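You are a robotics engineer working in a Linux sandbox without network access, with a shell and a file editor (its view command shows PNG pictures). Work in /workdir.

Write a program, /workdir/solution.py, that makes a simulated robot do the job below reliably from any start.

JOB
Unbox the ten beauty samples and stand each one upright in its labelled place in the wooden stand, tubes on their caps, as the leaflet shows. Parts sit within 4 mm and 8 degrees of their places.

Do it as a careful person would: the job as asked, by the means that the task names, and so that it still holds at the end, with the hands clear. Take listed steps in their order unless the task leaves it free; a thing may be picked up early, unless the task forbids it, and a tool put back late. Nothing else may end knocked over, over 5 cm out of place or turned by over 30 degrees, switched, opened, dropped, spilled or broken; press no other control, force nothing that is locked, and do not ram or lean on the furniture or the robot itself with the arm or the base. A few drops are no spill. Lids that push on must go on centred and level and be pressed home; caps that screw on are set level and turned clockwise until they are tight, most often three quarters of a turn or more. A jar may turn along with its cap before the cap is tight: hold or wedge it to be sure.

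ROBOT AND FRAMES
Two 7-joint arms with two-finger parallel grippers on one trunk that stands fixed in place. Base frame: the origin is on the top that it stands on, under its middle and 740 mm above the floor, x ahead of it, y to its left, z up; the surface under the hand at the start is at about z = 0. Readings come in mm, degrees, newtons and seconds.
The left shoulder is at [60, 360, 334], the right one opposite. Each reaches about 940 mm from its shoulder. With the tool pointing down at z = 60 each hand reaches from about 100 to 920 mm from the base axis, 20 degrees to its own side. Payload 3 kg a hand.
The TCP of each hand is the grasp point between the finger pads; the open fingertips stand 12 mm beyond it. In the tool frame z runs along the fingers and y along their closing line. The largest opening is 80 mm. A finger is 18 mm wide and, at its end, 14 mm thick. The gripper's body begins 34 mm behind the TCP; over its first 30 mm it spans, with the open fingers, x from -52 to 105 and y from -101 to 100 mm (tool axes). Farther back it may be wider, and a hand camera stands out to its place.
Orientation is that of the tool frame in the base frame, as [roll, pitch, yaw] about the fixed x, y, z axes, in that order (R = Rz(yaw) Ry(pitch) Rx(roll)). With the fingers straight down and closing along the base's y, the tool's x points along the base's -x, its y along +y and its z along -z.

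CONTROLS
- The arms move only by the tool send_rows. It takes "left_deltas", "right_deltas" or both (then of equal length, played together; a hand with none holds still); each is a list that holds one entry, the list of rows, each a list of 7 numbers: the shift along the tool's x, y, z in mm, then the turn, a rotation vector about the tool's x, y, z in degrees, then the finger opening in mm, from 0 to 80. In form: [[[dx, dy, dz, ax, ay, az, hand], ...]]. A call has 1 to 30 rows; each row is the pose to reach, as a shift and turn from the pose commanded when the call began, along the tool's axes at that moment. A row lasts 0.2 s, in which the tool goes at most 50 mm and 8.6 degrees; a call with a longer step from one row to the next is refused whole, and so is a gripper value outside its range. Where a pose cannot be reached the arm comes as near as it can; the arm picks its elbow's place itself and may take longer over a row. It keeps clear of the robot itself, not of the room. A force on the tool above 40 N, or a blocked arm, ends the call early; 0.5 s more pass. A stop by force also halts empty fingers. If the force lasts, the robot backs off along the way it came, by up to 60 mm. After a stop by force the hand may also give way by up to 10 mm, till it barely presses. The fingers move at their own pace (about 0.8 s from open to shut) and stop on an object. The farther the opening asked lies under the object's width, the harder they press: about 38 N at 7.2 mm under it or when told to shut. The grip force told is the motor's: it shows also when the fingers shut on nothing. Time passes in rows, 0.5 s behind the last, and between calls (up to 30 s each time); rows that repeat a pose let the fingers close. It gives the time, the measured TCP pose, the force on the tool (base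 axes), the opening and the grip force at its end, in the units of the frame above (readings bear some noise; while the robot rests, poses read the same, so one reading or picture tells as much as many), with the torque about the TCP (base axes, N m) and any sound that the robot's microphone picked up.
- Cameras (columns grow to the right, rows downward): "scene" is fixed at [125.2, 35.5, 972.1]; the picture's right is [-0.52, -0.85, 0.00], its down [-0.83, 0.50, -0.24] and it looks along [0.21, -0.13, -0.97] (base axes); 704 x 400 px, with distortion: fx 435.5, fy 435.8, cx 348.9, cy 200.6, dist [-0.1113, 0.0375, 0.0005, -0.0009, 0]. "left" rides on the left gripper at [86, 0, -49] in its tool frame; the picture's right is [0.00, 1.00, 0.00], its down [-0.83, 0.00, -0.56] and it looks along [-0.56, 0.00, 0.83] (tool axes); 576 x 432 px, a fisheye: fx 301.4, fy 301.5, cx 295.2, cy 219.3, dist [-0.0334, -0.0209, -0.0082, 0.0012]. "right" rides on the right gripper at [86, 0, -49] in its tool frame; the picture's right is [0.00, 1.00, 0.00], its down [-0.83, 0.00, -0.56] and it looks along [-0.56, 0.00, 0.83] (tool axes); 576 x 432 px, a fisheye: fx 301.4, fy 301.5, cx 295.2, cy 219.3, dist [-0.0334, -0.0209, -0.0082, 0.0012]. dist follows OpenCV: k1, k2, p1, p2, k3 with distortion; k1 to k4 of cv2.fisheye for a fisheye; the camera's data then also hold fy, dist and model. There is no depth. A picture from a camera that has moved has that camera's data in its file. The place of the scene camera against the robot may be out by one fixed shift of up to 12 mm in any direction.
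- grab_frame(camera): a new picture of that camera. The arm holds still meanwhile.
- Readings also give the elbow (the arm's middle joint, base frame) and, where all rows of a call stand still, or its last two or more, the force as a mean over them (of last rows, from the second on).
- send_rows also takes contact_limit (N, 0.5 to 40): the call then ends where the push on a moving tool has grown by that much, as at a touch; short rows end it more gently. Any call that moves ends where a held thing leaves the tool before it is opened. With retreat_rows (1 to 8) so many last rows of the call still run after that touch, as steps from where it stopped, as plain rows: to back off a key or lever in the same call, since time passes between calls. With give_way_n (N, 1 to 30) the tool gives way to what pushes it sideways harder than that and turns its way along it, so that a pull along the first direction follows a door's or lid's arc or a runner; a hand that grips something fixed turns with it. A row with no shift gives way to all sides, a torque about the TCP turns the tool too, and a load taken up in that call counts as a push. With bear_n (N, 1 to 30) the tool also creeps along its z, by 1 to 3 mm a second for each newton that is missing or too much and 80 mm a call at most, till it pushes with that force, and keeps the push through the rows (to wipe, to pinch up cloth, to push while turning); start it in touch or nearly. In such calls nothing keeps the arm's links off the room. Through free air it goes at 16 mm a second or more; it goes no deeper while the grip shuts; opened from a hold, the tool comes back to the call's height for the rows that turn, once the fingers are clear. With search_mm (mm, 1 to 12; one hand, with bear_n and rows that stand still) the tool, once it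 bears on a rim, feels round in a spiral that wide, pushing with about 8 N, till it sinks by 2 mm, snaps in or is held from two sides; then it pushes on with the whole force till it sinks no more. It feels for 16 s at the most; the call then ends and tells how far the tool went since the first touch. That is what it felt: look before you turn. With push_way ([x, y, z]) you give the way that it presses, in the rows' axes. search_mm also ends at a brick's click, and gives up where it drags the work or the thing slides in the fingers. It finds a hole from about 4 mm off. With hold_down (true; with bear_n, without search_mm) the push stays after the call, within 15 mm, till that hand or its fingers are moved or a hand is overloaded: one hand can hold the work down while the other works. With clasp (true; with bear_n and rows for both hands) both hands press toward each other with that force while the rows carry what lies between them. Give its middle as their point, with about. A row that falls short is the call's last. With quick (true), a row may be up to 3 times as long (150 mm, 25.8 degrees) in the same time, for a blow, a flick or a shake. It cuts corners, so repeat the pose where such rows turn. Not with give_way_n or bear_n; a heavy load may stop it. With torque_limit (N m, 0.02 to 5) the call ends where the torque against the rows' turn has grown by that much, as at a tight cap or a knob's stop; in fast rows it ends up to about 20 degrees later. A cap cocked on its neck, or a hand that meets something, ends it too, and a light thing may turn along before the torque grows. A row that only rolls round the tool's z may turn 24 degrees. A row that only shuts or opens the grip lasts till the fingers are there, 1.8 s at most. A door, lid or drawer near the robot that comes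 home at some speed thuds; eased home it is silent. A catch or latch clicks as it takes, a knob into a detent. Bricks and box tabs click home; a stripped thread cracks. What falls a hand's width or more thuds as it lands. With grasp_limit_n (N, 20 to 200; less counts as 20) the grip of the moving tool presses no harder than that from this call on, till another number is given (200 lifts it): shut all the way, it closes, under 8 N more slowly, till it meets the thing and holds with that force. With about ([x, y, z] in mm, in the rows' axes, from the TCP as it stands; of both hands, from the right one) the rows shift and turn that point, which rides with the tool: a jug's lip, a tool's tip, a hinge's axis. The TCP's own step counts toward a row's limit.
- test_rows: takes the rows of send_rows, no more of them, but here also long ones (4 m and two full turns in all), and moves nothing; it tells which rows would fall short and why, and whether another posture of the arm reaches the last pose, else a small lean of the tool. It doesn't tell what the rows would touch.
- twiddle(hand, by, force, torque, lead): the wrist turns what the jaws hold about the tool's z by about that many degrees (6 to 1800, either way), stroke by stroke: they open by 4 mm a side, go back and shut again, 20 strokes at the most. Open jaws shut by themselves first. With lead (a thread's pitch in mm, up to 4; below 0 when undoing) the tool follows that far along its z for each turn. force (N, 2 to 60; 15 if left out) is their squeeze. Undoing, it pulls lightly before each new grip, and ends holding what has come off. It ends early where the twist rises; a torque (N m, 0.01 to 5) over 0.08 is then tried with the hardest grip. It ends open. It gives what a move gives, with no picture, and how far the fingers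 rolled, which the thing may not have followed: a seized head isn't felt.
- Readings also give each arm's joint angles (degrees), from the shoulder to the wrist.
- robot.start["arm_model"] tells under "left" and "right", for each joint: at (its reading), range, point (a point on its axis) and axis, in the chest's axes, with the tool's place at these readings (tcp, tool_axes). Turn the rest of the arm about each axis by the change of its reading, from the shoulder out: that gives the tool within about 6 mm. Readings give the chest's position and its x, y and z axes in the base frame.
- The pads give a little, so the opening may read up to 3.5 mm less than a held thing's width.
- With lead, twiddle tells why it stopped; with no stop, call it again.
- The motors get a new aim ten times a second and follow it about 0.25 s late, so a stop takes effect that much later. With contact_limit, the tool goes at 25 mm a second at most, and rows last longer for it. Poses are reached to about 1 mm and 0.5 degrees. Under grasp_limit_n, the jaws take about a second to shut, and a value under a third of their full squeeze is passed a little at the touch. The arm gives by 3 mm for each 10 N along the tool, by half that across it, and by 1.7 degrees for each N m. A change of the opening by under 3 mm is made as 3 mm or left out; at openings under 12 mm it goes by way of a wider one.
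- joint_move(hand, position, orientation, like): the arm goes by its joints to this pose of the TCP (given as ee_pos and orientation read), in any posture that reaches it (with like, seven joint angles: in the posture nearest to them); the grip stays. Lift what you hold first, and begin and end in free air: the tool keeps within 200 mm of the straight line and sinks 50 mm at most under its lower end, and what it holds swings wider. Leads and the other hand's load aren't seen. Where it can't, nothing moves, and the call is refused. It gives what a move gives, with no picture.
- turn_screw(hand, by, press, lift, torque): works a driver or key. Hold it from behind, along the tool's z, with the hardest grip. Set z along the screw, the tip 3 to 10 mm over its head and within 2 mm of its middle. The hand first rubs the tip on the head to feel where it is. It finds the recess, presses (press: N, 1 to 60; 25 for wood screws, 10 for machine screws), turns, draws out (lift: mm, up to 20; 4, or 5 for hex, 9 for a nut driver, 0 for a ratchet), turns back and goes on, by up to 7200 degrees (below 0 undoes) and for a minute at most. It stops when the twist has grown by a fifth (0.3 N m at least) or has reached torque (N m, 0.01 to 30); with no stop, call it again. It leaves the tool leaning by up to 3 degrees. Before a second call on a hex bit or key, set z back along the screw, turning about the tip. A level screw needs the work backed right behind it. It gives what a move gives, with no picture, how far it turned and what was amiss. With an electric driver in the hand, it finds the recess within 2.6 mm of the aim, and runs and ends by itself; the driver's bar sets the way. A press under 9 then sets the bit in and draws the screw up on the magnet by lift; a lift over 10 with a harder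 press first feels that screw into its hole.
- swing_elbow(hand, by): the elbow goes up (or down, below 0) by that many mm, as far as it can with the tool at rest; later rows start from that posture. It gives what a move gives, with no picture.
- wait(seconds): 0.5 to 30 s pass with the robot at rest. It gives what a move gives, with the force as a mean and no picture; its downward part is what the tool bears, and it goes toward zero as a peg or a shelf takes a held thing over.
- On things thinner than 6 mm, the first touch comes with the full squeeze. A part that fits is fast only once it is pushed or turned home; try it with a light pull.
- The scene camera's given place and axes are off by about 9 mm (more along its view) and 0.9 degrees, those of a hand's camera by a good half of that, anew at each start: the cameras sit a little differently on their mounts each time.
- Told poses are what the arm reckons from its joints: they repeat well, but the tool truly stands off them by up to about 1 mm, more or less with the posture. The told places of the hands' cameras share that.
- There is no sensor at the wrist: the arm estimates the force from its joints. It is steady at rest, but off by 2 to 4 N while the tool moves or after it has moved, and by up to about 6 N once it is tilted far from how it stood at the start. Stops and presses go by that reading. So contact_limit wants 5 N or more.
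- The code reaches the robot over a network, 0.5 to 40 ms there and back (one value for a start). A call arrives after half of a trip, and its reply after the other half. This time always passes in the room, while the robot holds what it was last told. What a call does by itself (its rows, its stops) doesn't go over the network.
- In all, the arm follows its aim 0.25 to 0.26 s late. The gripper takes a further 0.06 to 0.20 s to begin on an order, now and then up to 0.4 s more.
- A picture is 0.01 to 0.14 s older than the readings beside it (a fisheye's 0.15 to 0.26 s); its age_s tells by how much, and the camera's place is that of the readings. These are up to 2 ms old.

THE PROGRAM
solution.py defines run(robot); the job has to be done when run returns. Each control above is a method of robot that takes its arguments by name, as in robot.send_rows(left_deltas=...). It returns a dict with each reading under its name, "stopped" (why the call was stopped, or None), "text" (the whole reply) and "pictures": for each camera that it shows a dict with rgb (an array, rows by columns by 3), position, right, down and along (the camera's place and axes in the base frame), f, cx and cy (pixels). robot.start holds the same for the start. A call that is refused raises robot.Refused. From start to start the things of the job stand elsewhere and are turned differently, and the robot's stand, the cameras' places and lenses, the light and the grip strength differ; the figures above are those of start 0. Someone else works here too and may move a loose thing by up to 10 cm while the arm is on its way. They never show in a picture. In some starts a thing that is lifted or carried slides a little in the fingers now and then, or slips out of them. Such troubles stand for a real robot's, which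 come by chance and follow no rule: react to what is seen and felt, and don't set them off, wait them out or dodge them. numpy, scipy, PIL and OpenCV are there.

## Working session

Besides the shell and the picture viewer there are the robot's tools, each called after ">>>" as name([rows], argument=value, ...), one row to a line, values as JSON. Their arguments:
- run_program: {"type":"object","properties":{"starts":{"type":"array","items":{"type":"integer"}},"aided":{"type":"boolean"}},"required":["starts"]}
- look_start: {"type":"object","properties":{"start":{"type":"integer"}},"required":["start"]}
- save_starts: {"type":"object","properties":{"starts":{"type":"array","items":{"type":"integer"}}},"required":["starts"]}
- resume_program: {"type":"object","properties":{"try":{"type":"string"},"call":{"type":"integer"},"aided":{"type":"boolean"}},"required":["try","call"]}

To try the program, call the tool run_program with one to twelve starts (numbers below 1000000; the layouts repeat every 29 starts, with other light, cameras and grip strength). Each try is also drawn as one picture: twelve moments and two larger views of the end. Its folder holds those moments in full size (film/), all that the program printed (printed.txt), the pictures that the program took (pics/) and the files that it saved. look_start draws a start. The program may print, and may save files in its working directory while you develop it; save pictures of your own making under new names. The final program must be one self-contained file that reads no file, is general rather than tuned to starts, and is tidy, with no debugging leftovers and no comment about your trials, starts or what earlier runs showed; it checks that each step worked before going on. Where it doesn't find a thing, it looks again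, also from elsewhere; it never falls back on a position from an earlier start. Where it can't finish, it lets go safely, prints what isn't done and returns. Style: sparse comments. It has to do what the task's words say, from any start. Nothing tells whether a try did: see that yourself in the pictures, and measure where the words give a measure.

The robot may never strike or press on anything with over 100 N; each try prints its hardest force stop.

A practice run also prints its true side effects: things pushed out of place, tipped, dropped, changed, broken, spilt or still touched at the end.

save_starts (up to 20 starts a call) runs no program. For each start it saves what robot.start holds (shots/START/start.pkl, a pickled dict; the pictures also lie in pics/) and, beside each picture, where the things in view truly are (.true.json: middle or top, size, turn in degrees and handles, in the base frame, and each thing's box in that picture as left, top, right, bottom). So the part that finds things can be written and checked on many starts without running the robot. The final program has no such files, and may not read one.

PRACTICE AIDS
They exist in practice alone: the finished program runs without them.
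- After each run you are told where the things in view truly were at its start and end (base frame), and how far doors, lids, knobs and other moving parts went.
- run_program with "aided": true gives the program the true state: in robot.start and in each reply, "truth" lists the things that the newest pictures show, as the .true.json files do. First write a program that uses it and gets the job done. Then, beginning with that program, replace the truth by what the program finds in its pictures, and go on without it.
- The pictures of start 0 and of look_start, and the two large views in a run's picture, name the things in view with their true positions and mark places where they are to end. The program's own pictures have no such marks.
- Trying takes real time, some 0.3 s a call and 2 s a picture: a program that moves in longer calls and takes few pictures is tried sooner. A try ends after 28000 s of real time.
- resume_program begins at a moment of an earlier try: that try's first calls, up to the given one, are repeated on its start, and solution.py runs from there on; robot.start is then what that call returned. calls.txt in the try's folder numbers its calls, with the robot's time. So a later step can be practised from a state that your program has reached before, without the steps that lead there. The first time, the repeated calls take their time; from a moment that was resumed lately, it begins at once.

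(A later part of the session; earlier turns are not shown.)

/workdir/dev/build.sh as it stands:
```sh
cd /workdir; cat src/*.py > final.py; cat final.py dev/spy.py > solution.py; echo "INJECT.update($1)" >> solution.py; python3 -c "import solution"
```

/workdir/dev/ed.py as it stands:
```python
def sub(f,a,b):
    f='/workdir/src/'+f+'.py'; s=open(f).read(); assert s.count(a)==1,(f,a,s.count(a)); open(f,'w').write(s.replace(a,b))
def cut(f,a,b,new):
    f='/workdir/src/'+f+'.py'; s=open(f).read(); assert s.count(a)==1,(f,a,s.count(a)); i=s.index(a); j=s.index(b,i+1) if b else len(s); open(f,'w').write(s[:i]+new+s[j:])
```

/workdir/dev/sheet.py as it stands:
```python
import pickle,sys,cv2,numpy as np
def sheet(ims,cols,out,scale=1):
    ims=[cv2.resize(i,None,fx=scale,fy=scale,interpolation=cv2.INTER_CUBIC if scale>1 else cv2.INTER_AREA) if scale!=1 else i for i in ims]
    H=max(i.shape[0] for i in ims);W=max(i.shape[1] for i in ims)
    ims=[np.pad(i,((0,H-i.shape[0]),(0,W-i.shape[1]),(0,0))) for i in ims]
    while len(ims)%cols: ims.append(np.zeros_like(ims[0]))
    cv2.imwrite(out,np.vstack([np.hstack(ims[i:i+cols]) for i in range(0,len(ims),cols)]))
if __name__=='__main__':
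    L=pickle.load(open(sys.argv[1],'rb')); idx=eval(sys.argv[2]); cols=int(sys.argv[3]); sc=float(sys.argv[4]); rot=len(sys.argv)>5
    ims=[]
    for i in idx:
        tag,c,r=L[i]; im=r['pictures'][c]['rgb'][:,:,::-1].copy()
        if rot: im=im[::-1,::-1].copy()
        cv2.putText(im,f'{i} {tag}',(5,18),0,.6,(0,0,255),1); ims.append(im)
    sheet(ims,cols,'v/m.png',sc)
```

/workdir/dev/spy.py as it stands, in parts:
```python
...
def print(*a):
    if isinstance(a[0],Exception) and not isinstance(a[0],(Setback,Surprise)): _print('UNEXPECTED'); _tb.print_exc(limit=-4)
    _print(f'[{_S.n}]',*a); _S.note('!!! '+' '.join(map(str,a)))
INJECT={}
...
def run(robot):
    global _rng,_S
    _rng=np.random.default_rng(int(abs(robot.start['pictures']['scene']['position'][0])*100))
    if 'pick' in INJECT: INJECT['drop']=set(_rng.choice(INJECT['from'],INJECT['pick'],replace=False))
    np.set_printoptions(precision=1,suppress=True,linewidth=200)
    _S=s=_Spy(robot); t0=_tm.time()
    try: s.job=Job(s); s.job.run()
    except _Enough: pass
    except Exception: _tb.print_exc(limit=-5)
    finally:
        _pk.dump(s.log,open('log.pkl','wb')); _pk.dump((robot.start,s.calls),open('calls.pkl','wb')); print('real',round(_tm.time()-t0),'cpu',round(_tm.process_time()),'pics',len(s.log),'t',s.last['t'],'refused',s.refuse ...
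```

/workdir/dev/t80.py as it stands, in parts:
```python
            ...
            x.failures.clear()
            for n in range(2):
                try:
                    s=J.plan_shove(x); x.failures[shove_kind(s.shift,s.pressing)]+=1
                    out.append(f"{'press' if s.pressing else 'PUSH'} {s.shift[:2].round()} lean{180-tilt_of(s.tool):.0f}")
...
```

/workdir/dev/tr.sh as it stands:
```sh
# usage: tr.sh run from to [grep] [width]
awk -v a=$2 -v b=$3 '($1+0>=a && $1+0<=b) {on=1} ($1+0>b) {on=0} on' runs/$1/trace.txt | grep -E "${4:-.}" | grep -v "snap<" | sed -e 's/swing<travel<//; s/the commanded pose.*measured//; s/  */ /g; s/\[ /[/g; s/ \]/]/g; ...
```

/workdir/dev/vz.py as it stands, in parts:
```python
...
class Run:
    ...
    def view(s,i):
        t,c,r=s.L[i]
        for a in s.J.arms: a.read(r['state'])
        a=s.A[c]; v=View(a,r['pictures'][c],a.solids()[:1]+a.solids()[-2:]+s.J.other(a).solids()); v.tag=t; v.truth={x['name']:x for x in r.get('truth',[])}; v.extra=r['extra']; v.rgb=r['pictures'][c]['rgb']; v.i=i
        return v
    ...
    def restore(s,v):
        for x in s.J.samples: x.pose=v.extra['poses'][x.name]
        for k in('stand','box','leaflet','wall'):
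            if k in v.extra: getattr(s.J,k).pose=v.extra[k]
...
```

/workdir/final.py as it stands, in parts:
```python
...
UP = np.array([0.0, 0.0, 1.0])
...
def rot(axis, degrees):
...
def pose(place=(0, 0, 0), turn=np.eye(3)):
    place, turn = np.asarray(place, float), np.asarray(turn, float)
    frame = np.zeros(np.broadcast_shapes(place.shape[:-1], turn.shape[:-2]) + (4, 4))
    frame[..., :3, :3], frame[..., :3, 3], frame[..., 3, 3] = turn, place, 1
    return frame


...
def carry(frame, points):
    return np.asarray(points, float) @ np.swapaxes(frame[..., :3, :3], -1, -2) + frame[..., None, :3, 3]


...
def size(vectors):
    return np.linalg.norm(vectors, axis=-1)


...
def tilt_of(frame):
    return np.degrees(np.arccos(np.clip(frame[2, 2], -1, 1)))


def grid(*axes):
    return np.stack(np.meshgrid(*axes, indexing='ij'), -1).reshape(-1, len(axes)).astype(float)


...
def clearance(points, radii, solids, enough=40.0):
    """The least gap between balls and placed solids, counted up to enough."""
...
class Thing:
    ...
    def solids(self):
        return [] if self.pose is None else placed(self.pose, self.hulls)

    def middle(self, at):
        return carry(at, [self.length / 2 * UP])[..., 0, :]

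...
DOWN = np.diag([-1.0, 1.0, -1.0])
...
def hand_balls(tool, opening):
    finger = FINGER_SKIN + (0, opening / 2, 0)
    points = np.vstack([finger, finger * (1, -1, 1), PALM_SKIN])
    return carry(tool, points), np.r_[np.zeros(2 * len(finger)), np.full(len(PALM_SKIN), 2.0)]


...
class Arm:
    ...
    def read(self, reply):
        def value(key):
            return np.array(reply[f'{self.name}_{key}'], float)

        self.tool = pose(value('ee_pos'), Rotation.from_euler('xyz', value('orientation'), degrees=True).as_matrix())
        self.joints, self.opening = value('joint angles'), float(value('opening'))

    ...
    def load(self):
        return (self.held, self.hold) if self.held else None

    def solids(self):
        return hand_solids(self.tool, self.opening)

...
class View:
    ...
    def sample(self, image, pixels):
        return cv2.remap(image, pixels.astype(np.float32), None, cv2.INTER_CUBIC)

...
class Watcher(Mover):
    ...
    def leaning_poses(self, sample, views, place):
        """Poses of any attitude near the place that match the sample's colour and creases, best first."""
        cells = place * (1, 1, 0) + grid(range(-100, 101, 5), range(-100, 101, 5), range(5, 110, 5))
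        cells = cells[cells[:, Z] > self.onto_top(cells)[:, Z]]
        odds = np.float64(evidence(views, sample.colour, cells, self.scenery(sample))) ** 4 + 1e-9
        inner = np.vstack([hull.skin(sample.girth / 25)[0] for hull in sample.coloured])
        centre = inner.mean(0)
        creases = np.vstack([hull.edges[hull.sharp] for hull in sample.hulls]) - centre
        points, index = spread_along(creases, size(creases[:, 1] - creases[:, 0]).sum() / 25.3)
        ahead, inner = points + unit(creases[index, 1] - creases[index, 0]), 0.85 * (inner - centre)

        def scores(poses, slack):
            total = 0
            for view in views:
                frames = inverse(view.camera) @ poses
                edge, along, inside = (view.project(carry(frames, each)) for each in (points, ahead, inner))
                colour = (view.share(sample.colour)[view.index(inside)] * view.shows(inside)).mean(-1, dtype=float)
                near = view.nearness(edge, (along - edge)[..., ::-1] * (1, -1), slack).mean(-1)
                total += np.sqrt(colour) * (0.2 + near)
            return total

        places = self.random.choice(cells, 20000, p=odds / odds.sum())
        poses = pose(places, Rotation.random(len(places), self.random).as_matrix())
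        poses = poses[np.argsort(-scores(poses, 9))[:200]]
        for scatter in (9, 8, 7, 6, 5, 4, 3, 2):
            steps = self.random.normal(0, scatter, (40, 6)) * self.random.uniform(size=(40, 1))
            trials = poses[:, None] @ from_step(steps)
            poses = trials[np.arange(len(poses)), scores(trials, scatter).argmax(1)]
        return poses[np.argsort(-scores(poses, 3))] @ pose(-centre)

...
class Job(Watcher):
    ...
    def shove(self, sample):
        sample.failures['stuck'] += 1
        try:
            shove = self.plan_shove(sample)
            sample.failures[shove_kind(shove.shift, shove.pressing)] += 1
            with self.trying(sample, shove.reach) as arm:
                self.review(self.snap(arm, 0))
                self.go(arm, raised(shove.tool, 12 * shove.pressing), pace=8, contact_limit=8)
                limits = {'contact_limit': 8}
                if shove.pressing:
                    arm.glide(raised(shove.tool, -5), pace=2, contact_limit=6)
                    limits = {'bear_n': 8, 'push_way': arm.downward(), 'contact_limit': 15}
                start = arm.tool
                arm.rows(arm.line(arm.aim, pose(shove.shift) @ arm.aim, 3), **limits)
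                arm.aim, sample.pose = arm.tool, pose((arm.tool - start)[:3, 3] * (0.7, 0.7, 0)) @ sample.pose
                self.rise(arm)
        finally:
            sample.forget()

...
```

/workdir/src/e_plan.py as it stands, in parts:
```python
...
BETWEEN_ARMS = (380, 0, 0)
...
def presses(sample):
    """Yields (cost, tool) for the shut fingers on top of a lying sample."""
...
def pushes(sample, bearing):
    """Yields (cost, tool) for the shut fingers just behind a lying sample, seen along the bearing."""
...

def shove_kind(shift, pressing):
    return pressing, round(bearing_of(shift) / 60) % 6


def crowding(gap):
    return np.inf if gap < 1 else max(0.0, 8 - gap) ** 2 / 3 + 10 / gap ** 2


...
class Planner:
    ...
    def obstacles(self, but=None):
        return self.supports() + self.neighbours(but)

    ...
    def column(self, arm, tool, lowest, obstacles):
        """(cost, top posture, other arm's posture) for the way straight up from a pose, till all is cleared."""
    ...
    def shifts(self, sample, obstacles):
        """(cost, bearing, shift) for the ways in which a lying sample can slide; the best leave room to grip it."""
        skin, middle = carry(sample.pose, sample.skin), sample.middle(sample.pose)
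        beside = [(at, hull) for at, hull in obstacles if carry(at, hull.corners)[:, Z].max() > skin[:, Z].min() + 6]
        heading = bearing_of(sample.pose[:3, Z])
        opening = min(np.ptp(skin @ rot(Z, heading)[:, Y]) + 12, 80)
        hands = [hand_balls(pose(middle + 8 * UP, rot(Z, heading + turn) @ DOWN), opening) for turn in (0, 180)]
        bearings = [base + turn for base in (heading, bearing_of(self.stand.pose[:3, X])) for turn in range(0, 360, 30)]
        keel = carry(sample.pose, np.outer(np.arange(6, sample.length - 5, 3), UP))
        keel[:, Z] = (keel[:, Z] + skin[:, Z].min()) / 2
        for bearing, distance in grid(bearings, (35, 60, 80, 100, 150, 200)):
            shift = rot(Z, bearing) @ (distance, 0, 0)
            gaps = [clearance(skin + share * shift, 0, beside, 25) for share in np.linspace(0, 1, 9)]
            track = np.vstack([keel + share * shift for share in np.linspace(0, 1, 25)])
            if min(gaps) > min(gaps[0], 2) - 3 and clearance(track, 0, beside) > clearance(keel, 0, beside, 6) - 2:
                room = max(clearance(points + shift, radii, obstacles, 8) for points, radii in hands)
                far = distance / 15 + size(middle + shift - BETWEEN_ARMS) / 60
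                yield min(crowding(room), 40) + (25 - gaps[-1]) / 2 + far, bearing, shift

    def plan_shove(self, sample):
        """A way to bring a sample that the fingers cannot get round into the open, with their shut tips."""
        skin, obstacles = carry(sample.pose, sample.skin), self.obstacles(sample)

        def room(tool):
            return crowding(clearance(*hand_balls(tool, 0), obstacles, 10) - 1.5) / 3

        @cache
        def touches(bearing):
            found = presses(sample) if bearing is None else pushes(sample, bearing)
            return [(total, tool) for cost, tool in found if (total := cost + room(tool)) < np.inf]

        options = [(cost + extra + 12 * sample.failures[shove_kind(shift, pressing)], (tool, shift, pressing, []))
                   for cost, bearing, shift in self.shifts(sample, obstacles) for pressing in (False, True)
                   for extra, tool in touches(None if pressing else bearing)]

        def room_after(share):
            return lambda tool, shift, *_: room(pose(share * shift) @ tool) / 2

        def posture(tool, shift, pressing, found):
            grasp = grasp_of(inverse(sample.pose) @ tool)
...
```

```bash
cd /workdir; cat > dev/t81.py <<'EOF'
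from vz import *
for name,i,nm in [('026_start266',83,'lipstick'),('026_start266',89,'lipstick'),('026_start266',112,'lipstick'),('038_start326',86,'serum carton')]:
    R=Run(name); J=R.J; v=R.view(i); R.restore(v); x=[s for s in J.samples if s.name==nm][0]
    obs=J.obstacles(x); print(name,nm,x.middle(x.pose).round(),'low',carry(x.pose,x.skin)[:,2].min().round(1), 'box',J.box.pose[:2,3].round())
    sh=sorted(J.shifts(x,obs),key=lambda s:s[0])
    gap=lambda t:clearance(*hand_balls(t,0),obs,10)
    PR=[(e,t) for e,t in presses(x) if gap(t)>2.5]
    for c,b,s in sh[:7]:
        out=[]
        for T in ([(e,t) for e,t in pushes(x,b) if gap(t)>2.5],PR):
            G=sorted([(min(gap(pose(k*s)@t) for k in(0,.25,.5,.75,1)),e,t) for e,t in T],key=lambda q:-q[0])
            if G: g,e,t=G[0]; out.append(f"n{len(G)} gap {g:.1f} e{e:.0f} lean{180-tilt_of(t):.0f} col {[round(float(J.column(a,pose(k*s)@t,0,obs)[0]),1) for a in J.arms for k in(0,1)]}")
            else: out.append('-')
        print('  ',round(c,1),round(b)%360,size(s).round(),out)
EOF
dev/py dev/t81.py | sed 's/np.float64//g'
```

```text
026_start266 lipstick [294. -40.   9.] low -1.5 box [306. 125.]
   18.9 186 150.0 ['-', 'n58 gap 1.4 e23 lean8 col [2.1, 6.0, 1.7, 2.3]']
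   26.2 180 150.0 ['-', 'n58 gap 0.5 e20 lean16 col [1.8, inf, 1.4, 2.7]']
   52.0 186 35.0 ['-', 'n58 gap 5.0 e27 lean30 col [1.4, 0.4, 2.7, inf]']
   52.7 0 35.0 ['n32 gap 3.2 e15 lean30 col [0.4, 0.5, inf, 2.7]', 'n58 gap 6.6 e22 lean16 col [2.0, 1.9, 2.1, 1.7]']
   52.9 186 60.0 ['-', 'n58 gap 5.0 e27 lean30 col [1.4, 0.4, 2.7, inf]']
   53.7 180 35.0 ['-', 'n58 gap 5.0 e27 lean30 col [1.4, 0.4, 2.7, inf]']
   54.1 186 80.0 ['-', 'n58 gap 4.7 e24 lean30 col [0.4, 0.4, 2.7, inf]']
026_start266 lipstick [336. -40.   8.] low -2.1 box [306. 125.]
   22.5 186 200.0 ['-', 'n59 gap -4.3 e25 lean16 col [1.5, inf, 1.1, 2.6]']
   29.8 180 200.0 ['n3 gap -7.6 e12 lean20 col [0.2, 0.5, 0.2, 0.4]', 'n59 gap -3.9 e25 lean16 col [0.8, inf, 0.5, 2.6]']
   51.3 186 35.0 ['-', 'n59 gap 4.6 e22 lean16 col [1.9, 2.0, 1.6, 2.0]']
   52.3 0 35.0 ['n1 gap 2.0 e12 lean10 col [2.0, 1.9, 0.9, 0.7]', 'n59 gap 6.0 e17 lean16 col [1.6, 1.4, 1.1, 0.8]']
   53.1 180 35.0 ['n3 gap -2.8 e13 lean30 col [9.9, 0.2, 9.9, 0.2]', 'n59 gap 5.6 e17 lean16 col [1.6, 1.8, 1.1, 1.6]']
   53.5 186 60.0 ['-', 'n59 gap 4.0 e27 lean30 col [0.3, 0.5, 2.6, 2.8]']
   54.0 0 60.0 ['n1 gap 1.5 e12 lean10 col [2.0, 1.7, 0.9, 0.7]', 'n59 gap 4.3 e20 lean16 col [1.8, 1.3, 1.3, 0.7]']
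026_start266 lipstick [370. -41.   9.] low -0.7 box [306. 125.]
   20.6 186 200.0 ['-', 'n57 gap 0.4 e20 lean16 col [1.3, 7.6, 0.6, 2.5]']
   50.5 186 35.0 ['-', 'n57 gap 4.5 e20 lean16 col [1.3, 1.5, 0.6, 0.9]']
   52.0 0 35.0 ['n26 gap 3.3 e12 lean10 col [1.9, 1.7, 0.7, 1.6]', 'n57 gap 4.2 e25 lean16 col [1.5, 1.3, 1.1, 0.6]']
   52.4 180 35.0 ['n7 gap 1.4 e10 lean10 col [0.2, 1.4, 0.2, 0.2]', 'n57 gap 5.1 e17 lean16 col [1.4, 1.7, 0.9, 1.1]']
   53.8 186 60.0 ['-', 'n57 gap 3.4 e17 lean16 col [1.4, 1.9, 0.9, 1.3]']
   53.8 6 35.0 ['n22 gap 2.1 e10 lean10 col [2.0, 1.8, 0.7, 1.6]', 'n57 gap 4.5 e20 lean16 col [1.6, 1.3, 0.9, 0.6]']
   54.3 180 60.0 ['n7 gap -4.7 e9 lean10 col [0.2, 0.4, 0.2, 0.2]', 'n57 gap 5.1 e17 lean16 col [1.4, 1.8, 0.9, 1.4]']
038_start326 serum carton [293. 125.  35.] low 25.0 box [355. 125.]
   6.4 60 35.0 ['-', 'n1240 gap 10.0 e19 lean30 col [0.3, 0.3, 2.1, 1.9]']
   6.4 60 35.0 ['-', 'n1240 gap 10.0 e19 lean30 col [0.3, 0.3, 2.1, 1.9]']
   6.4 90 35.0 ['-', 'n1240 gap 10.0 e19 lean30 col [0.3, 0.3, 2.1, 3.5]']
   6.4 90 35.0 ['-', 'n1240 gap 10.0 e19 lean30 col [0.3, 0.3, 2.1, 3.6]']
   8.0 30 60.0 ['n46 gap 2.0 e22 lean30 col [1.1, 0.7, 0.4, 0.3]', 'n1240 gap 10.0 e19 lean30 col [0.3, 0.3, 2.1, 0.7]']
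   8.1 60 60.0 ['-', 'n1240 gap 10.0 e19 lean30 col [0.3, 0.3, 2.1, 1.6]']
   8.1 60 60.0 ['-', 'n1240 gap 10.0 e19 lean30 col [0.3, 0.3, 2.1, 1.7]']
```

```bash
cd /workdir; cat > dev/e38.py <<'EOF'
from ed import *
cut('e_plan', "        for bearing, distance in grid(bearings", "    def plan_shove", '''        for bearing in bearings:
            cost = np.inf
            for distance in (200, 150, 100, 80, 60, 35):
                shift = rot(Z, bearing) @ (distance, 0, 0)
                gaps = [clearance(skin + share * shift, 0, beside, 25) for share in np.linspace(0, 1, 9)]
                track = np.vstack([keel + share * shift for share in np.linspace(0, 1, 25)])
                if min(gaps) > min(gaps[0], 2) - 3 and clearance(track, 0, beside) > clearance(keel, 0, beside, 6) - 2:
                    room = max(clearance(points + shift, radii, obstacles, 8) for points, radii in hands)
                    far = distance / 15 + size(middle + shift - BETWEEN_ARMS) / 60
                    cost = min(cost + 4, min(crowding(room), 50) + (25 - gaps[-1]) / 2 + far)
                    yield cost, bearing, shift

''')
cut('e_plan', "def shove_kind", "def crowding", '''def shove_kind(sample, pressing):
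    return pressing, *np.round(sample.middle(sample.pose)[:2] / 40)


''')
cut('e_plan', "        options = [(cost + extra + 12 * sample.failures[shove_kind", "        def room_after", '''        options, shifts = [], list(self.shifts(sample, obstacles))
        for (cost, bearing, shift), pressing in itertools.product(shifts, (False, True)):
            cost += sample.failures[shove_kind(sample, pressing)] * self.random.uniform(8, 20)
            options += [(cost + extra, (tool, shift, pressing, [])) for extra, tool in touches(None if pressing else bearing)]

''')
sub('h_job', "shove_kind(shove.shift, shove.pressing)", "shove_kind(sample, shove.pressing)")
EOF
cd dev; ./py e38.py; cd ..; sed -i 's/shove_kind(s.shift,s.pressing)/shove_kind(x,s.pressing)/; s/range(2)/range(3)/' dev/t80.py; dev/py dev/t80.py
```

```text
019_start147 26 small sachet [443. -78.  40.] axis 102 ['press [ 17. -30.] lean0', 'press [ 17. -30.] lean0', 'press [34.  7.] lean8'] 4.1s
019_start151 68 scent vial [ 279. -191.   16.] axis -128 ['press [-69.  40.] lean8', 'press [-69.  40.] lean8', 'press [-87.  50.] lean8'] 9.8s
019_start154 91 small sachet [449.  10.  27.] axis -155 ['press [-0. 35.] lean0', 'press [-0. 35.] lean0', 'press [-15.  32.] lean8'] 2.4s
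024_start248 51 mask tube [196. 147.  10.] axis -98 ['press [-30. -52.] lean0', 'PUSH [ -29. -198.] lean10', 'press [-30.  52.] lean8'] 12.0s
024_start252 75 scent vial [448. 329.  10.] axis -2 ['PUSH [80. -3.] lean0', 'press [19. 30.] lean0', 'PUSH [80. -3.] lean0'] 5.4s
025_start266 40 shampoo can [453. 123.  16.] axis -93 ['press [ 11. 200.] lean8', 'press [ 11. 200.] lean8', 'press [  9. 150.] lean8'] 3.1s
025_start266 45 shampoo can [461.  90.  15.] axis -93 ['press [ 10. 200.] lean16', 'press [  7. 150.] lean16', 'press [ -0. 200.] lean16'] 3.6s
026_start266 80 lipstick [327. -49.  10.] axis 6 ['press [-150.   -0.] lean30', 'press [-150.   -0.] lean30', 'press [-150.   -0.] lean30'] 3.8s
026_start266 83 lipstick [294. -40.   9.] axis 6 ['press [-80.  -8.] lean30', 'press [-60.  -6.] lean30', 'press [-80.  -8.] lean30'] 3.9s
026_start266 89 lipstick [336. -40.   8.] axis 6 ['press [-149.  -16.] lean30', 'press [-99. -11.] lean30', 'press [-35.  -4.] lean16'] 3.7s
026_start266 112 lipstick [370. -41.   9.] axis 6 ['press [-60.  -7.] lean16', 'press [-60.  -7.] lean16', 'press [-35.  -4.] lean16'] 3.5s
026_start266 115 lipstick [335. -40.   9.] axis 6 ['press [-149.  -17.] lean30', 'press [-35.  -4.] lean16', 'press [-149.  -17.] lean30'] 3.6s
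026_start266 118 lipstick [370. -40.   9.] axis 6 ['press [-60.  -7.] lean16', 'press [-80.  -9.] lean16', 'press [-80.  -9.] lean16'] 3.5s
026_start266 121 lipstick [335. -40.   9.] axis 6 ['press [-149.  -17.] lean30', 'press [-149.  -17.] lean30', 'press [-35.  -4.] lean16'] 3.5s
026_start266 127 lipstick [370. -40.   9.] axis 6 ['press [-60.  -6.] lean16', 'press [-80.  -9.] lean16', 'PUSH [35.  4.] lean10'] 3.6s
026_start266 130 lipstick [335. -38.  10.] axis 6 ['press [-99. -11.] lean30', 'press [-99. -11.] lean30', 'press [-99. -11.] lean30'] 3.8s
026_start266 133 lipstick [301. -47.  10.] axis 6 ['press [-99. -10.] lean8', 'press [-80.  -8.] lean30', 'press [-80.  -8.] lean30'] 3.4s
026_start269 73 nail polish [639. 308.  14.] axis 66 ['PUSH [-55.  25.] lean30', 'press [-49. -35.] lean8', 'press [-52.  30.] lean8'] 4.9s
038_start326 50 hand cream [301.  95.  36.] axis 8 ['press [  5. -35.] lean0', 'press [  5. -35.] lean0', 'press [ -0. -35.] lean0'] 3.8s
038_start326 86 serum carton [293. 125.  35.] axis 0 ['press [17. 30.] lean0', 'PUSH [100.  -0.] lean10', 'press [-0. 35.] lean0'] 4.0s
038_start326 101 hand cream [303.  98.  32.] axis 0 ['PUSH [100.   0.] lean0', 'press [ 18. -30.] lean0', 'PUSH [100.   0.] lean0'] 3.9s
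038_start326 113 serum carton [302. 138.  34.] axis 3 ['PUSH [100.   5.] lean0', 'press [17. 30.] lean0', 'press [-0. 35.] lean0'] 5.3s
```

```bash
cd /workdir; sh dev/build.sh; grep -n "plan_drag" -A1 runs/026_start266/trace.txt | cut -c1-110 | head -6; grep -n "plan_drag" -A1 runs/025_start266/trace.txt | cut -c1-110 | head -4; grep "left the\|INJ" runs/026_start266/printed.txt runs/025_start266/printed.txt | cut -c1-150
```

```text
623:  == plan_drag lipstick -> left [328.3 -45.4  31.7] [-33.8   9.    0. ] 3.9s
624-377 t594.4 join l swing<travel<_travel<arrange<trying<drag<_bring2 p[328.  -45.3 196.7] q[ 33  -1  22 145 
--
647:  == plan_drag lipstick -> left [293.6 -41.5  31. ] [35.  0.  0.] 3.2s
648-393 t630.4 join r swing<travel<_travel<arrange<trying<drag<_bring2 p[ 493.1 -345.3  264.5] q[ -5 -14   5 1
--
352:  == plan_drag shampoo can -> right [450.2 123.4  45. ] [  0. -35.   0.] 0.4s
353-169 t347.9 join l swing<travel<_travel<arrange<trying<drag<_bring2 p[312.1 721.1 365.1] q[-53 -20  -2 135 
--
434:  == plan_drag shampoo can -> right [458.1  89.8  44.5] [-9.1 33.8  0. ] 0.4s
runs/026_start266/printed.txt:[141] INJ drop at lift shampoo can 103
runs/026_start266/printed.txt:[144] the shampoo can left the fingers
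runs/026_start266/printed.txt:[300] INJ drop at lift scent vial 88
runs/026_start266/printed.txt:[303] the scent vial left the fingers
runs/026_start266/printed.txt:[349] INJ drop at lift lipstick 128
runs/026_start266/printed.txt:[352] the lipstick left the fingers
runs/026_start266/printed.txt:[490] INJ drop at lift serum carton 128
runs/026_start266/printed.txt:[493] the serum carton left the fingers
runs/025_start266/printed.txt:[139] INJ drop at lift shampoo can 103
runs/025_start266/printed.txt:[142] the shampoo can left the fingers
runs/025_start266/printed.txt:[420] INJ drop at lift scent vial 88
runs/025_start266/printed.txt:[423] the scent vial left the fingers
runs/025_start266/printed.txt:[472] INJ drop at lift lipstick 128
runs/025_start266/printed.txt:[475] the lipstick left the fingers
runs/025_start266/printed.txt:[589] INJ drop at lift serum carton 128
runs/025_start266/printed.txt:[592] the serum carton left the fingers
```

>>> resume_program(try="038_start326", call=206, aided=true)

```text
start 326: the program crashed; ended at 338 s after 0 calls; force stops 0; side effects: none; picture: runs/039_start326/film.png
truly, at the start (base frame, mm): large taming cream sachet middle [446.0, 210.0, 54.0], turned -90.0 degrees; small taming cream sachet middle [446.0, 30.0, 44.0], turned -90.0 degrees; dry shampoo can middle [444.0, 117.0, 57.0], turned -90.0 degrees; mint mask tube middle [295.0, 215.0, 33.0], turned -90.0 degrees; mini hand cream tube middle [294.0, 37.0, 32.0], turned -90.0 degrees; square polish bottle middle [384.0, 25.0, 38.0], turned -90.0 degrees; scent vial middle [386.0, 225.0, 36.0], turned -90.0 degrees; square lipstick middle [384.0, 90.0, 39.0], turned -90.0 degrees; lip balm pot middle [384.0, 160.0, 23.0], turned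 -90.0 degrees; serum carton middle [293.0, 125.0, 34.0], turned -90.0 degrees; sample stand leaflet middle [612.0, -29.0, 133.0], turned -91.0 degrees; sample stand middle [356.0, -220.0, 23.0], turned -90.0 degrees; open july box middle [356.0, 125.0, 17.0], turned -90.0 degrees
truly, at the end (base frame, mm): large taming cream sachet middle [400.0, -121.0, 76.0], turned -90.0 degrees; small taming cream sachet middle [400.0, -207.0, 66.0], turned -90.0 degrees; dry shampoo can middle [403.0, -278.0, 79.0], turned -88.0 degrees; mint mask tube middle [402.0, -339.0, 74.0], turned -90.0 degrees; mini hand cream tube middle [301.0, 96.0, 36.0], turned -80.0 degrees; square polish bottle middle [384.0, 25.0, 38.0], turned -90.0 degrees; scent vial middle [386.0, 225.0, 36.0], turned -90.0 degrees; square lipstick middle [384.0, 90.0, 39.0], turned -90.0 degrees; lip balm pot middle [384.0, 160.0, 23.0], turned -90.0 degrees; serum carton middle [293.0, 125.0, 34.0], turned -90.0 degrees; sample stand middle [356.0, -220.0, 23.0], turned -90.0 degrees; sample stand leaflet middle [612.0, -29.0, 133.0], turned -91.0 degrees
Traceback (most recent call last):
  File "solution.py", line 2237, in run
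    _rng=np.random.default_rng(int(abs(robot.start['pictures']['scene']['position'][0])*100))
                                       ~~~~~~~~~~~~~~~~~~~~~~~^^^^^^^^^
KeyError: 'scene'
```

```bash
cd /workdir; python3 - <<'EOF'
s=open('dev/spy.py').read()
s=s.replace("""    global _rng,_S
""","""    global _rng,_S
    now=None
    if 'resume' in INJECT and 'scene' not in robot.start.get('pictures',{}):
        now=robot.start; robot.start=_pk.load(open(f"/workdir/runs/{INJECT['resume']}/calls.pkl",'rb'))[0]
""")
s=s.replace("try: s.job=Job(s); s.job.run()","""try:
        s.job=Job(s)
        for a in s.job.arms if now else (): a.read(now); a.aim,a.asked=a.tool,min(80.,a.opening)
        s.job.run()""")
open('dev/spy.py','w').write(s)
EOF
sh dev/build.sh "resume='038_start326'"
```

```text
(no output)
```

>>> resume_program(try="038_start326", call=206, aided=true)

```text
start 326: the program ran to its end; ended at 1241 s after 491 calls; force stops 0; side effects: none; picture: runs/040_start326/film.png
truly, at the start (base frame, mm): large taming cream sachet middle [446.0, 210.0, 54.0], turned -90.0 degrees; small taming cream sachet middle [446.0, 30.0, 44.0], turned -90.0 degrees; dry shampoo can middle [444.0, 117.0, 57.0], turned -90.0 degrees; mint mask tube middle [295.0, 215.0, 33.0], turned -90.0 degrees; mini hand cream tube middle [294.0, 37.0, 32.0], turned -90.0 degrees; square polish bottle middle [384.0, 25.0, 38.0], turned -90.0 degrees; scent vial middle [386.0, 225.0, 36.0], turned -90.0 degrees; square lipstick middle [384.0, 90.0, 39.0], turned -90.0 degrees; lip balm pot middle [384.0, 160.0, 23.0], turned -90.0 degrees; serum carton middle [293.0, 125.0, 34.0], turned -90.0 degrees; sample stand leaflet middle [612.0, -29.0, 133.0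], turned -91.0 degrees; sample stand middle [356.0, -220.0, 23.0], turned -90.0 degrees; open july box middle [356.0, 125.0, 17.0], turned -90.0 degrees
truly, at the end (base frame, mm): large taming cream sachet middle [400.0, -121.0, 76.0], turned -90.0 degrees; small taming cream sachet middle [400.0, -207.0, 66.0], turned -90.0 degrees; dry shampoo can middle [403.0, -278.0, 79.0], turned -88.0 degrees; mint mask tube middle [402.0, -339.0, 74.0], turned -90.0 degrees; mini hand cream tube middle [326.0, -97.0, 51.0], turned -90.0 degrees; square polish bottle middle [326.0, -149.0, 42.0], turned -92.0 degrees; scent vial middle [326.0, -196.0, 40.0], turned -87.0 degrees; square lipstick middle [326.0, -237.0, 43.0], turned -90.0 degrees; lip balm pot middle [326.0, -288.0, 27.0], turned -70.0 degrees; serum carton middle [327.0, -342.0, 46.0], turned -90.0 degrees
[90] 90 shove<_bring2 row 10 (right hand): CONTACT; the commanded pose now lies o 
[91] 91 shove<_bring2 row 4 (right hand): CONTACT; the commanded pose now lies on 
[109] 109 shove<_bring2 row 10 (right hand): CONTACT; the commanded pose now lies o 
[128] 128 shove<_bring2 row 10 (right hand): CONTACT; the commanded pose now lies o 
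[147] 147 shove<_bring2 row 10 (right hand): CONTACT; the commanded pose now lies o 
[164] the nail polish has been moved
[177] the lipstick has been moved
[272] the scent vial has been moved
[343] the lip balm has been moved
[491] All ten samples stand in their places.
[491] real 587 cpu 203 pics 110 t 1241.2 refused 0 MB 393
```

```bash
cd /workdir; sh dev/tr.sh 040_start326 80 490 "shove|!!!|plan_take|fit rev" 150 | grep -v "join\|rise\|fit id" | head -70
```

```text
 == plan_take hand cream -> None 1.6s
 == plan_shove hand cream -> right [300.8 95.2 60.9] [5. -34.6 0.] press=True tilt0 2.4s
89 t528.9 send r go<shove<_bring2 p[300.8 95.7 72.4]  op0.0 
90 t531.4 send r shove<_bring2 p[300.6 96.1 59.6]  op0.0  10 (right hand): CONTACT; the commanded pose now lies on the row's line, as far along as the
!!! 90 shove<_bring2 row 10 (right hand): CONTACT; the commanded pose now lies o 
91 t532.7 send r shove<_bring2 p[301.2 90.8 57.7]  op0.0  4 (right hand): CONTACT; the commanded pose now lies on the row's line, as far along as the 
!!! 91 shove<_bring2 row 4 (right hand): CONTACT; the commanded pose now lies on 
 == plan_take hand cream -> None 1.4s
 == plan_shove hand cream -> right [302.4 94.2 57.9] [0.1 -60. 0.] press=True tilt0 2.1s
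108 t571.3 send r go<shove<_bring2 p[302. 94.8 69.8]  op0.0 
109 t573.8 send r shove<_bring2 p[302.3 95.7 56.9]  op0.0  10 (right hand): CONTACT; the commanded pose now lies on the row's line, as far along as th
!!! 109 shove<_bring2 row 10 (right hand): CONTACT; the commanded pose now lies o 
110 t578.3 send r shove<_bring2 p[302.7 38. 37.2]  op0.0 
 == plan_take hand cream -> None 1.3s
 == plan_shove hand cream -> right [303.3 92.2 56.5] [0.1 -60. 0.] press=True tilt0 2.6s
127 t622.5 send r go<shove<_bring2 p[303. 92.3 68.5]  op0.0 
128 t625.1 send r shove<_bring2 p[303. 92.4 55.6]  op0.0  10 (right hand): CONTACT; the commanded pose now lies on the row's line, as far along as the
!!! 128 shove<_bring2 row 10 (right hand): CONTACT; the commanded pose now lies o 
129 t629.8 send r shove<_bring2 p[303.9 34.5 36.1]  op0.0 
 fit review<reviewed<examine nail polish v1 e0.38 c0.43 s0.35 n114 at[382.4 27.7 39.] err[-1.6 13.7 1.] tilt1/0
 fit review<reviewed<examine scent vial v1 e0.61 c0.56 s0.09 n78 at[388.2 223.9 37.6] err[7.2 9.9 1.6] tilt0/0
 fit review<reviewed<examine lipstick v1 e0.47 c0.46 s0.26 n111 at[383.7 88.1 39.5] err[0.7 9.1 0.5] tilt1/0
 fit review<reviewed<examine lip balm v1 e0.24 c0.60 s0.23 n51 at[383.8 159.6 23.7] err[2.8 10.6 0.7] tilt0/0
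 fit review<reviewed<examine serum carton v1 e0.56 c0.85 s0.30 n155 at[290.6 121.2 35.2] err[-0.4 8.2 1.2] tilt89/90
 fit review<reviewed<examine nail polish v1 e0.46 c0.42 s0.53 n106 at[382.5 22.4 39.1] err[-1.5 8.4 1.1] tilt1/0
 fit review<reviewed<examine scent vial v1 e0.36 c0.31 s0.20 n90 at[385.9 227.3 37.6] err[4.9 13.3 1.6] tilt1/0
 fit review<reviewed<examine lipstick v1 e0.37 c0.25 s0.28 n118 at[382.1 91.7 39.7] err[-0.9 12.7 0.7] tilt1/0
 fit review<reviewed<examine lip balm v1 e0.27 c0.56 s0.36 n57 at[382.6 160.4 23.7] err[1.6 11.4 0.7] tilt0/0
 fit review<reviewed<examine serum carton v1 e0.39 c0.62 s0.40 n194 at[291.4 124.3 34.6] err[0.4 11.3 0.6] tilt89/90
 == plan_take hand cream -> None 1.0s
 == plan_shove hand cream -> right [302.2 83.7 56.5] [0. -35. 0.] press=True tilt0 2.8s
 fit review<shove<_bring2 nail polish v1 e0.38 c0.38 s0.51 n120 at[381.1 23.6 38.9] err[-2.9 9.6 0.9] tilt1/0
 fit review<shove<_bring2 scent vial v1 e0.35 c0.36 s0.21 n92 at[385.5 225.3 37.3] err[4.5 11.3 1.3] tilt0/0
 fit review<shove<_bring2 lipstick v1 e0.32 c0.27 s0.32 n133 at[381.8 88.7 39.5] err[-1.2 9.7 0.5] tilt0/0
 fit review<shove<_bring2 lip balm v1 e0.29 c0.55 s0.22 n62 at[384.1 159. 23.8] err[3.1 10. 0.8] tilt0/0
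 fit review<shove<_bring2 serum carton v1 e0.42 c0.62 s0.19 n137 at[290.4 124.2 34.6] err[-0.6 11.2 0.6] tilt90/90
146 t670.6 send r go<shove<_bring2 p[301.7 83.6 68.9]  op0.0 
147 t673.1 send r shove<_bring2 p[302.7 83.8 54.1]  op0.0  10 (right hand): CONTACT; the commanded pose now lies on the row's line, as far along as th
!!! 147 shove<_bring2 row 10 (right hand): CONTACT; the commanded pose now lies o 
148 t676.0 send r shove<_bring2 p[302.6 48.9 46.7]  op0.0 
 fit review<reviewed<examine nail polish v1 e0.41 c0.41 s0.34 n112 at[382.2 27.5 38.9] err[-1.8 13.5 0.9] tilt0/0
 fit review<reviewed<examine scent vial v1 e0.58 c0.57 s0.08 n78 at[388. 222.8 37.4] err[7. 8.8 1.4] tilt0/0
 fit review<reviewed<examine lipstick v1 e0.45 c0.46 s0.27 n114 at[383.5 89.4 39.7] err[0.5 10.4 0.7] tilt1/0
 fit review<reviewed<examine lip balm v1 e0.27 c0.63 s0.23 n51 at[383.7 159.4 23.7] err[2.7 10.4 0.7] tilt0/0
 fit review<reviewed<examine serum carton v1 e0.52 c0.82 s0.23 n160 at[290.7 121.8 35.3] err[-0.3 8.8 1.3] tilt89/90
 fit review<reviewed<examine nail polish v1 e0.46 c0.40 s0.52 n105 at[382. 22.2 39.1] err[-2. 8.2 1.1] tilt1/0
 fit review<reviewed<examine scent vial v1 e0.38 c0.30 s0.22 n88 at[386.8 228. 37.7] err[5.8 14. 1.7] tilt0/0
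 fit review<reviewed<examine lipstick v1 e0.39 c0.38 s0.30 n117 at[382.5 89.7 39.8] err[-0.5 10.7 0.8] tilt0/0
 fit review<reviewed<examine lip balm v1 e0.33 c0.61 s0.34 n54 at[383.8 159. 23.8] err[2.8 10. 0.8] tilt0/0
 fit review<reviewed<examine serum carton v1 e0.46 c0.65 s0.37 n203 at[290.8 123.2 35.2] err[-0.2 10.2 1.2] tilt89/90
 == plan_take nail polish -> l[335 0 58 0 0] 0.6s
 fit review<take<_bring2 nail polish v1 e0.37 c0.26 s0.41 n120 at[382.2 23.1 39.2] err[-1.8 9.1 1.2] tilt1/0
 fit review<take<_bring2 scent vial v1 e0.65 c0.41 s0.10 n91 at[387.3 226.4 37.7] err[6.3 12.4 1.7] tilt0/0
 fit review<take<_bring2 lipstick v1 e0.36 c0.26 s0.33 n129 at[382.4 89.5 39.6] err[-0.6 10.5 0.6] tilt0/0
 fit review<take<_bring2 lip balm v1 e0.41 c0.74 s0.10 n62 at[386.3 156.4 23.7] err[5.3 7.4 0.7] tilt0/0
 fit review<take<_bring2 serum carton v1 e0.66 c0.80 s0.46 n94 at[291. 120.8 35.] err[-0. 7.8 1.] tilt89/90
 fit review<sight<take nail polish v1 e0.39 c0.32 s0.45 n168 at[382.3 25.2 38.9] err[-1.7 11.2 0.9] tilt1/0
 fit review<sight<take lipstick v1 e0.36 c0.26 s0.32 n182 at[382.3 89.7 39.9] err[-0.7 10.7 0.9] tilt1/0
 fit review<sight<take lip balm v1 e0.29 c0.66 s0.19 n84 at[384. 160.5 23.7] err[3. 11.5 0.7] tilt0/0
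 fit review<sight<take serum carton v1 e0.44 c0.76 s0.44 n93 at[290.6 124.7 35.] err[-0.4 11.7 1.] tilt90/90
!!! the nail polish has been moved
 fit review<reviewed<examine lipstick v1 e0.42 c0.44 s0.22 n119 at[382.3 90.9 39.5] err[-0.7 11.9 0.5] tilt1/0
 fit review<reviewed<examine lip balm v1 e0.41 c0.71 s0.09 n50 at[384.9 159.4 23.7] err[3.9 10.4 0.7] tilt0/0
 fit review<reviewed<examine serum carton v1 e0.62 c0.77 s0.22 n162 at[290.1 125.8 35.] err[-0.9 12.8 1.] tilt89/90
 fit review<reviewed<examine lipstick v1 e0.33 c0.24 s0.33 n129 at[383.2 91. 39.6] err[0.2 12. 0.6] tilt1/0
!!! the lipstick has been moved
 fit review<reviewed<examine lip balm v1 e0.39 c0.69 s0.08 n50 at[385. 159.4 23.8] err[4. 10.4 0.8] tilt0/0
 fit review<reviewed<examine serum carton v1 e0.59 c0.77 s0.19 n162 at[290.2 125.6 35.1] err[-0.8 12.6 1.1] tilt89/90
 fit review<reviewed<examine scent vial v1 e0.67 c0.42 s0.07 n94 at[388.5 225.9 37.7] err[7.5 11.9 1.7] tilt0/0
 fit review<reviewed<examine lip balm v1 e0.27 c0.64 s0.25 n67 at[383.8 159.3 23.9] err[2.8 10.3 0.9] tilt0/0
```

```bash
cd /workdir; cat > dev/e39.py <<'EOF'
from ed import *
sub('e_plan', '''        hands = [hand_balls(pose(middle + 8 * UP, rot(Z, heading + turn) @ DOWN), opening) for turn in (0, 180)]
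''', '''        hands = [hand_balls(pose(spot + 8 * UP, rot(Z, heading + turn) @ rot(Y, lean) @ DOWN), opening)
                 for spot in carry(sample.pose, np.outer((10, sample.length / 2, sample.length - 10), UP))
                 for turn, lean in grid((0, 180), (0, -20, 20))]
''')
sub('e_plan', "(200, 150, 100, 80, 60, 35)", "(200, 150, 100, 75, 55, 35, 22)")
sub('e_plan', '''            cost += sample.failures[shove_kind(sample, pressing)] * self.random.uniform(8, 20)
''', '''            cost += sample.failures[shove_kind(sample, pressing)] * self.random.uniform(8, 20)
            cost += size(shift) * (pressing and on_foam)
''')
sub('e_plan', '''        skin, obstacles = carry(sample.pose, sample.skin), self.obstacles(sample)

        def room(tool):''', '''        skin, obstacles = carry(sample.pose, sample.skin), self.obstacles(sample)
        on_foam = clearance(skin, 0, self.box.solids()[:1]) < 2.5

        def room(tool):''')
sub('e_plan', '''"""A way to bring a sample that the fingers cannot get round into the open, with their shut tips."""''', '''"""A way to bring a sample that the fingers cannot get round into the open, with their shut tips.

        They push it, or else press on it and draw it along; on the foam that may take the box along too.
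        """''')
EOF
cd dev; ./py e39.py; cd ..; dev/py dev/t80.py
```

```text
019_start147 26 small sachet [443. -78.  40.] axis 102 ['press [ 0. 22.] lean0', 'press [ 0. 22.] lean0', 'press [18. 30.] lean0'] 5.7s
019_start151 68 scent vial [ 279. -191.   16.] axis -128 ['press [-22.   3.] lean8', 'press [-74.  11.] lean8', 'press [-87.  50.] lean8'] 13.0s
019_start154 91 small sachet [449.  10.  27.] axis -155 ['press [-0. 22.] lean0', 'press [-9. 20.] lean0', 'press [-0. 22.] lean0'] 2.7s
024_start248 51 mask tube [196. 147.  10.] axis -98 ['press [-33. -13.] lean0', 'PUSH [ -29. -198.] lean10', 'press [-34. -43.] lean0'] 16.1s
024_start252 75 scent vial [448. 329.  10.] axis -2 ['press [-0. 22.] lean0', 'PUSH [55.  0.] lean0', 'press [-0. 22.] lean0'] 6.8s
025_start266 40 shampoo can [453. 123.  16.] axis -93 ['press [  9. 150.] lean8', 'press [  6. 100.] lean8', 'press [  9. 150.] lean8'] 3.7s
025_start266 45 shampoo can [461.  90.  15.] axis -93 ['press [ 10. 200.] lean16', 'press [  5. 100.] lean16', 'press [  5. 100.] lean16'] 4.6s
026_start266 80 lipstick [327. -49.  10.] axis 6 ['press [-150.   -0.] lean30', 'press [-150.   -0.] lean30', 'press [-100.   -0.] lean30'] 5.5s
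026_start266 83 lipstick [294. -40.   9.] axis 6 ['press [-75.  -7.] lean30', 'press [-55.  -5.] lean30', 'PUSH [22.  2.] lean30'] 5.3s
026_start266 89 lipstick [336. -40.   8.] axis 6 ['press [-150.   -0.] lean16', 'press [-100.   -0.] lean16', 'press [-149.  -16.] lean30'] 5.2s
026_start266 112 lipstick [370. -41.   9.] axis 6 ['press [-75.  -8.] lean16', 'PUSH [-22.  -0.] lean0', 'press [-150.   -0.] lean16'] 5.0s
026_start266 115 lipstick [335. -40.   9.] axis 6 ['press [-150.   -0.] lean16', 'press [-100.   -0.] lean16', 'press [-150.   -0.] lean16'] 4.9s
026_start266 118 lipstick [370. -40.   9.] axis 6 ['press [-150.   -0.] lean16', 'PUSH [-22.  -0.] lean0', 'press [-55.  -6.] lean16'] 4.9s
026_start266 121 lipstick [335. -40.   9.] axis 6 ['press [-150.   -0.] lean16', 'press [-100.   -0.] lean16', 'press [-35.  -4.] lean16'] 5.3s
026_start266 127 lipstick [370. -40.   9.] axis 6 ['press [-150.   -0.] lean16', 'PUSH [-22.  -0.] lean10', 'press [-75.  -8.] lean16'] 4.9s
026_start266 130 lipstick [335. -38.  10.] axis 6 ['press [-150.   -0.] lean16', 'press [-150.   -0.] lean16', 'press [-100.   -0.] lean16'] 5.3s
026_start266 133 lipstick [301. -47.  10.] axis 6 ['press [-99. -10.] lean8', 'press [-75.  -8.] lean30', 'PUSH [-22.  -2.] lean10'] 4.8s
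026_start269 73 nail polish [639. 308.  14.] axis 66 ['PUSH [-32.  14.] lean30', 'press [-22.  -0.] lean8', 'press [-35.  -0.] lean8'] 6.5s
038_start326 50 hand cream [301.  95.  36.] axis 8 ['PUSH [22.  3.] lean0', 'PUSH [22.  3.] lean0', 'press [  3. -22.] lean0'] 5.2s
038_start326 86 serum carton [293. 125.  35.] axis 0 ['PUSH [100.  -0.] lean10', 'PUSH [100.   0.] lean10', 'press [11. 19.] lean0'] 5.4s
038_start326 101 hand cream [303.  98.  32.] axis 0 ['PUSH [100.   0.] lean0', 'PUSH [100.   0.] lean0', 'PUSH [100.   0.] lean0'] 4.9s
038_start326 113 serum carton [302. 138.  34.] axis 3 ['PUSH [100.   5.] lean0', 'PUSH [100.   0.] lean0', 'PUSH [35.  0.] lean0'] 5.1s
```

```bash
cd /workdir; cat > dev/e40.py <<'EOF'
from ed import *
sub('e_plan', "far = distance / 15 + size", "far = abs(distance - 55) / 12 + size")
sub('e_plan', '''            options += [(cost + extra, (tool, shift, pressing, [])) for extra, tool in touches(None if pressing else bearing)]''', '''            options += [(cost + extra, (tool, shift, pressing, []))
                        for extra, tool in touches(None if pressing else bearing)]''')
EOF
cd dev; ./py e40.py; cd ..; dev/py dev/t80.py | cut -c1-150; sh dev/build.sh "resume='038_start326',upto=4"
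```

```text
019_start147 26 small sachet [443. -78.  40.] axis 102 ['press [ 0. 22.] lean0', 'press [ 21. -98.] lean0', 'press [18. 30.] lean0'] 6.0s
019_start151 68 scent vial [ 279. -191.   16.] axis -128 ['press [-74.  11.] lean8', 'press [-74.  11.] lean8', 'press [-87.  50.] lean8'] 12.9s
019_start154 91 small sachet [449.  10.  27.] axis -155 ['press [-0. 22.] lean0', 'press [-9. 20.] lean0', 'press [-0. 22.] lean0'] 2.9s
024_start248 51 mask tube [196. 147.  10.] axis -98 ['press [-34. -43.] lean0', 'PUSH [ -29. -198.] lean10', 'press [-34. -43.] lean0'] 11.3s
024_start252 75 scent vial [448. 329.  10.] axis -2 ['PUSH [55.  0.] lean0', 'press [49. 25.] lean0', 'PUSH [55. -2.] lean0'] 6.9s
025_start266 40 shampoo can [453. 123.  16.] axis -93 ['press [  9. 150.] lean8', 'press [  6. 100.] lean8', 'press [  9. 150.] lean8'] 4.0s
025_start266 45 shampoo can [461.  90.  15.] axis -93 ['press [ 10. 200.] lean16', 'press [  5. 100.] lean16', 'press [  5. 100.] lean16'] 4.7s
026_start266 80 lipstick [327. -49.  10.] axis 6 ['press [-150.   -0.] lean30', 'press [-150.   -0.] lean30', 'press [-100.   -0.] lean30'] 5.0s
026_start266 83 lipstick [294. -40.   9.] axis 6 ['press [-75.  -7.] lean30', 'press [-55.  -5.] lean30', 'press [-75.  -7.] lean30'] 4.9s
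026_start266 89 lipstick [336. -40.   8.] axis 6 ['press [-150.   -0.] lean16', 'press [-100.   -0.] lean16', 'press [-149.  -16.] lean30'] 5.1s
026_start266 112 lipstick [370. -41.   9.] axis 6 ['press [-75.  -8.] lean16', 'PUSH [-22.  -0.] lean0', 'press [-150.   -0.] lean16'] 4.8s
026_start266 115 lipstick [335. -40.   9.] axis 6 ['press [-150.   -0.] lean16', 'press [-100.   -0.] lean16', 'press [-150.   -0.] lean16'] 5.2s
026_start266 118 lipstick [370. -40.   9.] axis 6 ['press [-150.   -0.] lean16', 'PUSH [-22.  -0.] lean0', 'press [-55.  -6.] lean16'] 5.0s
026_start266 121 lipstick [335. -40.   9.] axis 6 ['press [-150.   -0.] lean16', 'press [-100.   -0.] lean16', 'press [-35.  -4.] lean16'] 4.6s
026_start266 127 lipstick [370. -40.   9.] axis 6 ['press [-150.   -0.] lean16', 'PUSH [-22.  -0.] lean10', 'press [-75.  -8.] lean16'] 4.4s
026_start266 130 lipstick [335. -38.  10.] axis 6 ['press [-150.   -0.] lean16', 'press [-150.   -0.] lean16', 'press [-100.   -0.] lean16'] 4.8s
026_start266 133 lipstick [301. -47.  10.] axis 6 ['press [-99. -10.] lean8', 'press [-75.  -8.] lean30', 'PUSH [-22.  -2.] lean10'] 5.0s
026_start269 73 nail polish [639. 308.  14.] axis 66 ['PUSH [-50.  23.] lean30', 'press [-45. -32.] lean8', 'press [-55.  -0.] lean8'] 6.7s
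038_start326 50 hand cream [301.  95.  36.] axis 8 ['PUSH [22.  3.] lean0', 'PUSH [22.  3.] lean0', 'press [  3. -22.] lean0'] 4.8s
038_start326 86 serum carton [293. 125.  35.] axis 0 ['PUSH [100.  -0.] lean10', 'PUSH [100.   0.] lean10', 'press [11. 19.] lean0'] 5.7s
038_start326 101 hand cream [303.  98.  32.] axis 0 ['PUSH [100.   0.] lean0', 'PUSH [100.   0.] lean0', 'PUSH [100.   0.] lean0'] 4.9s
038_start326 113 serum carton [302. 138.  34.] axis 3 ['PUSH [100.   5.] lean0', 'PUSH [100.   0.] lean0', 'PUSH [35.  0.] lean0'] 5.4s
```

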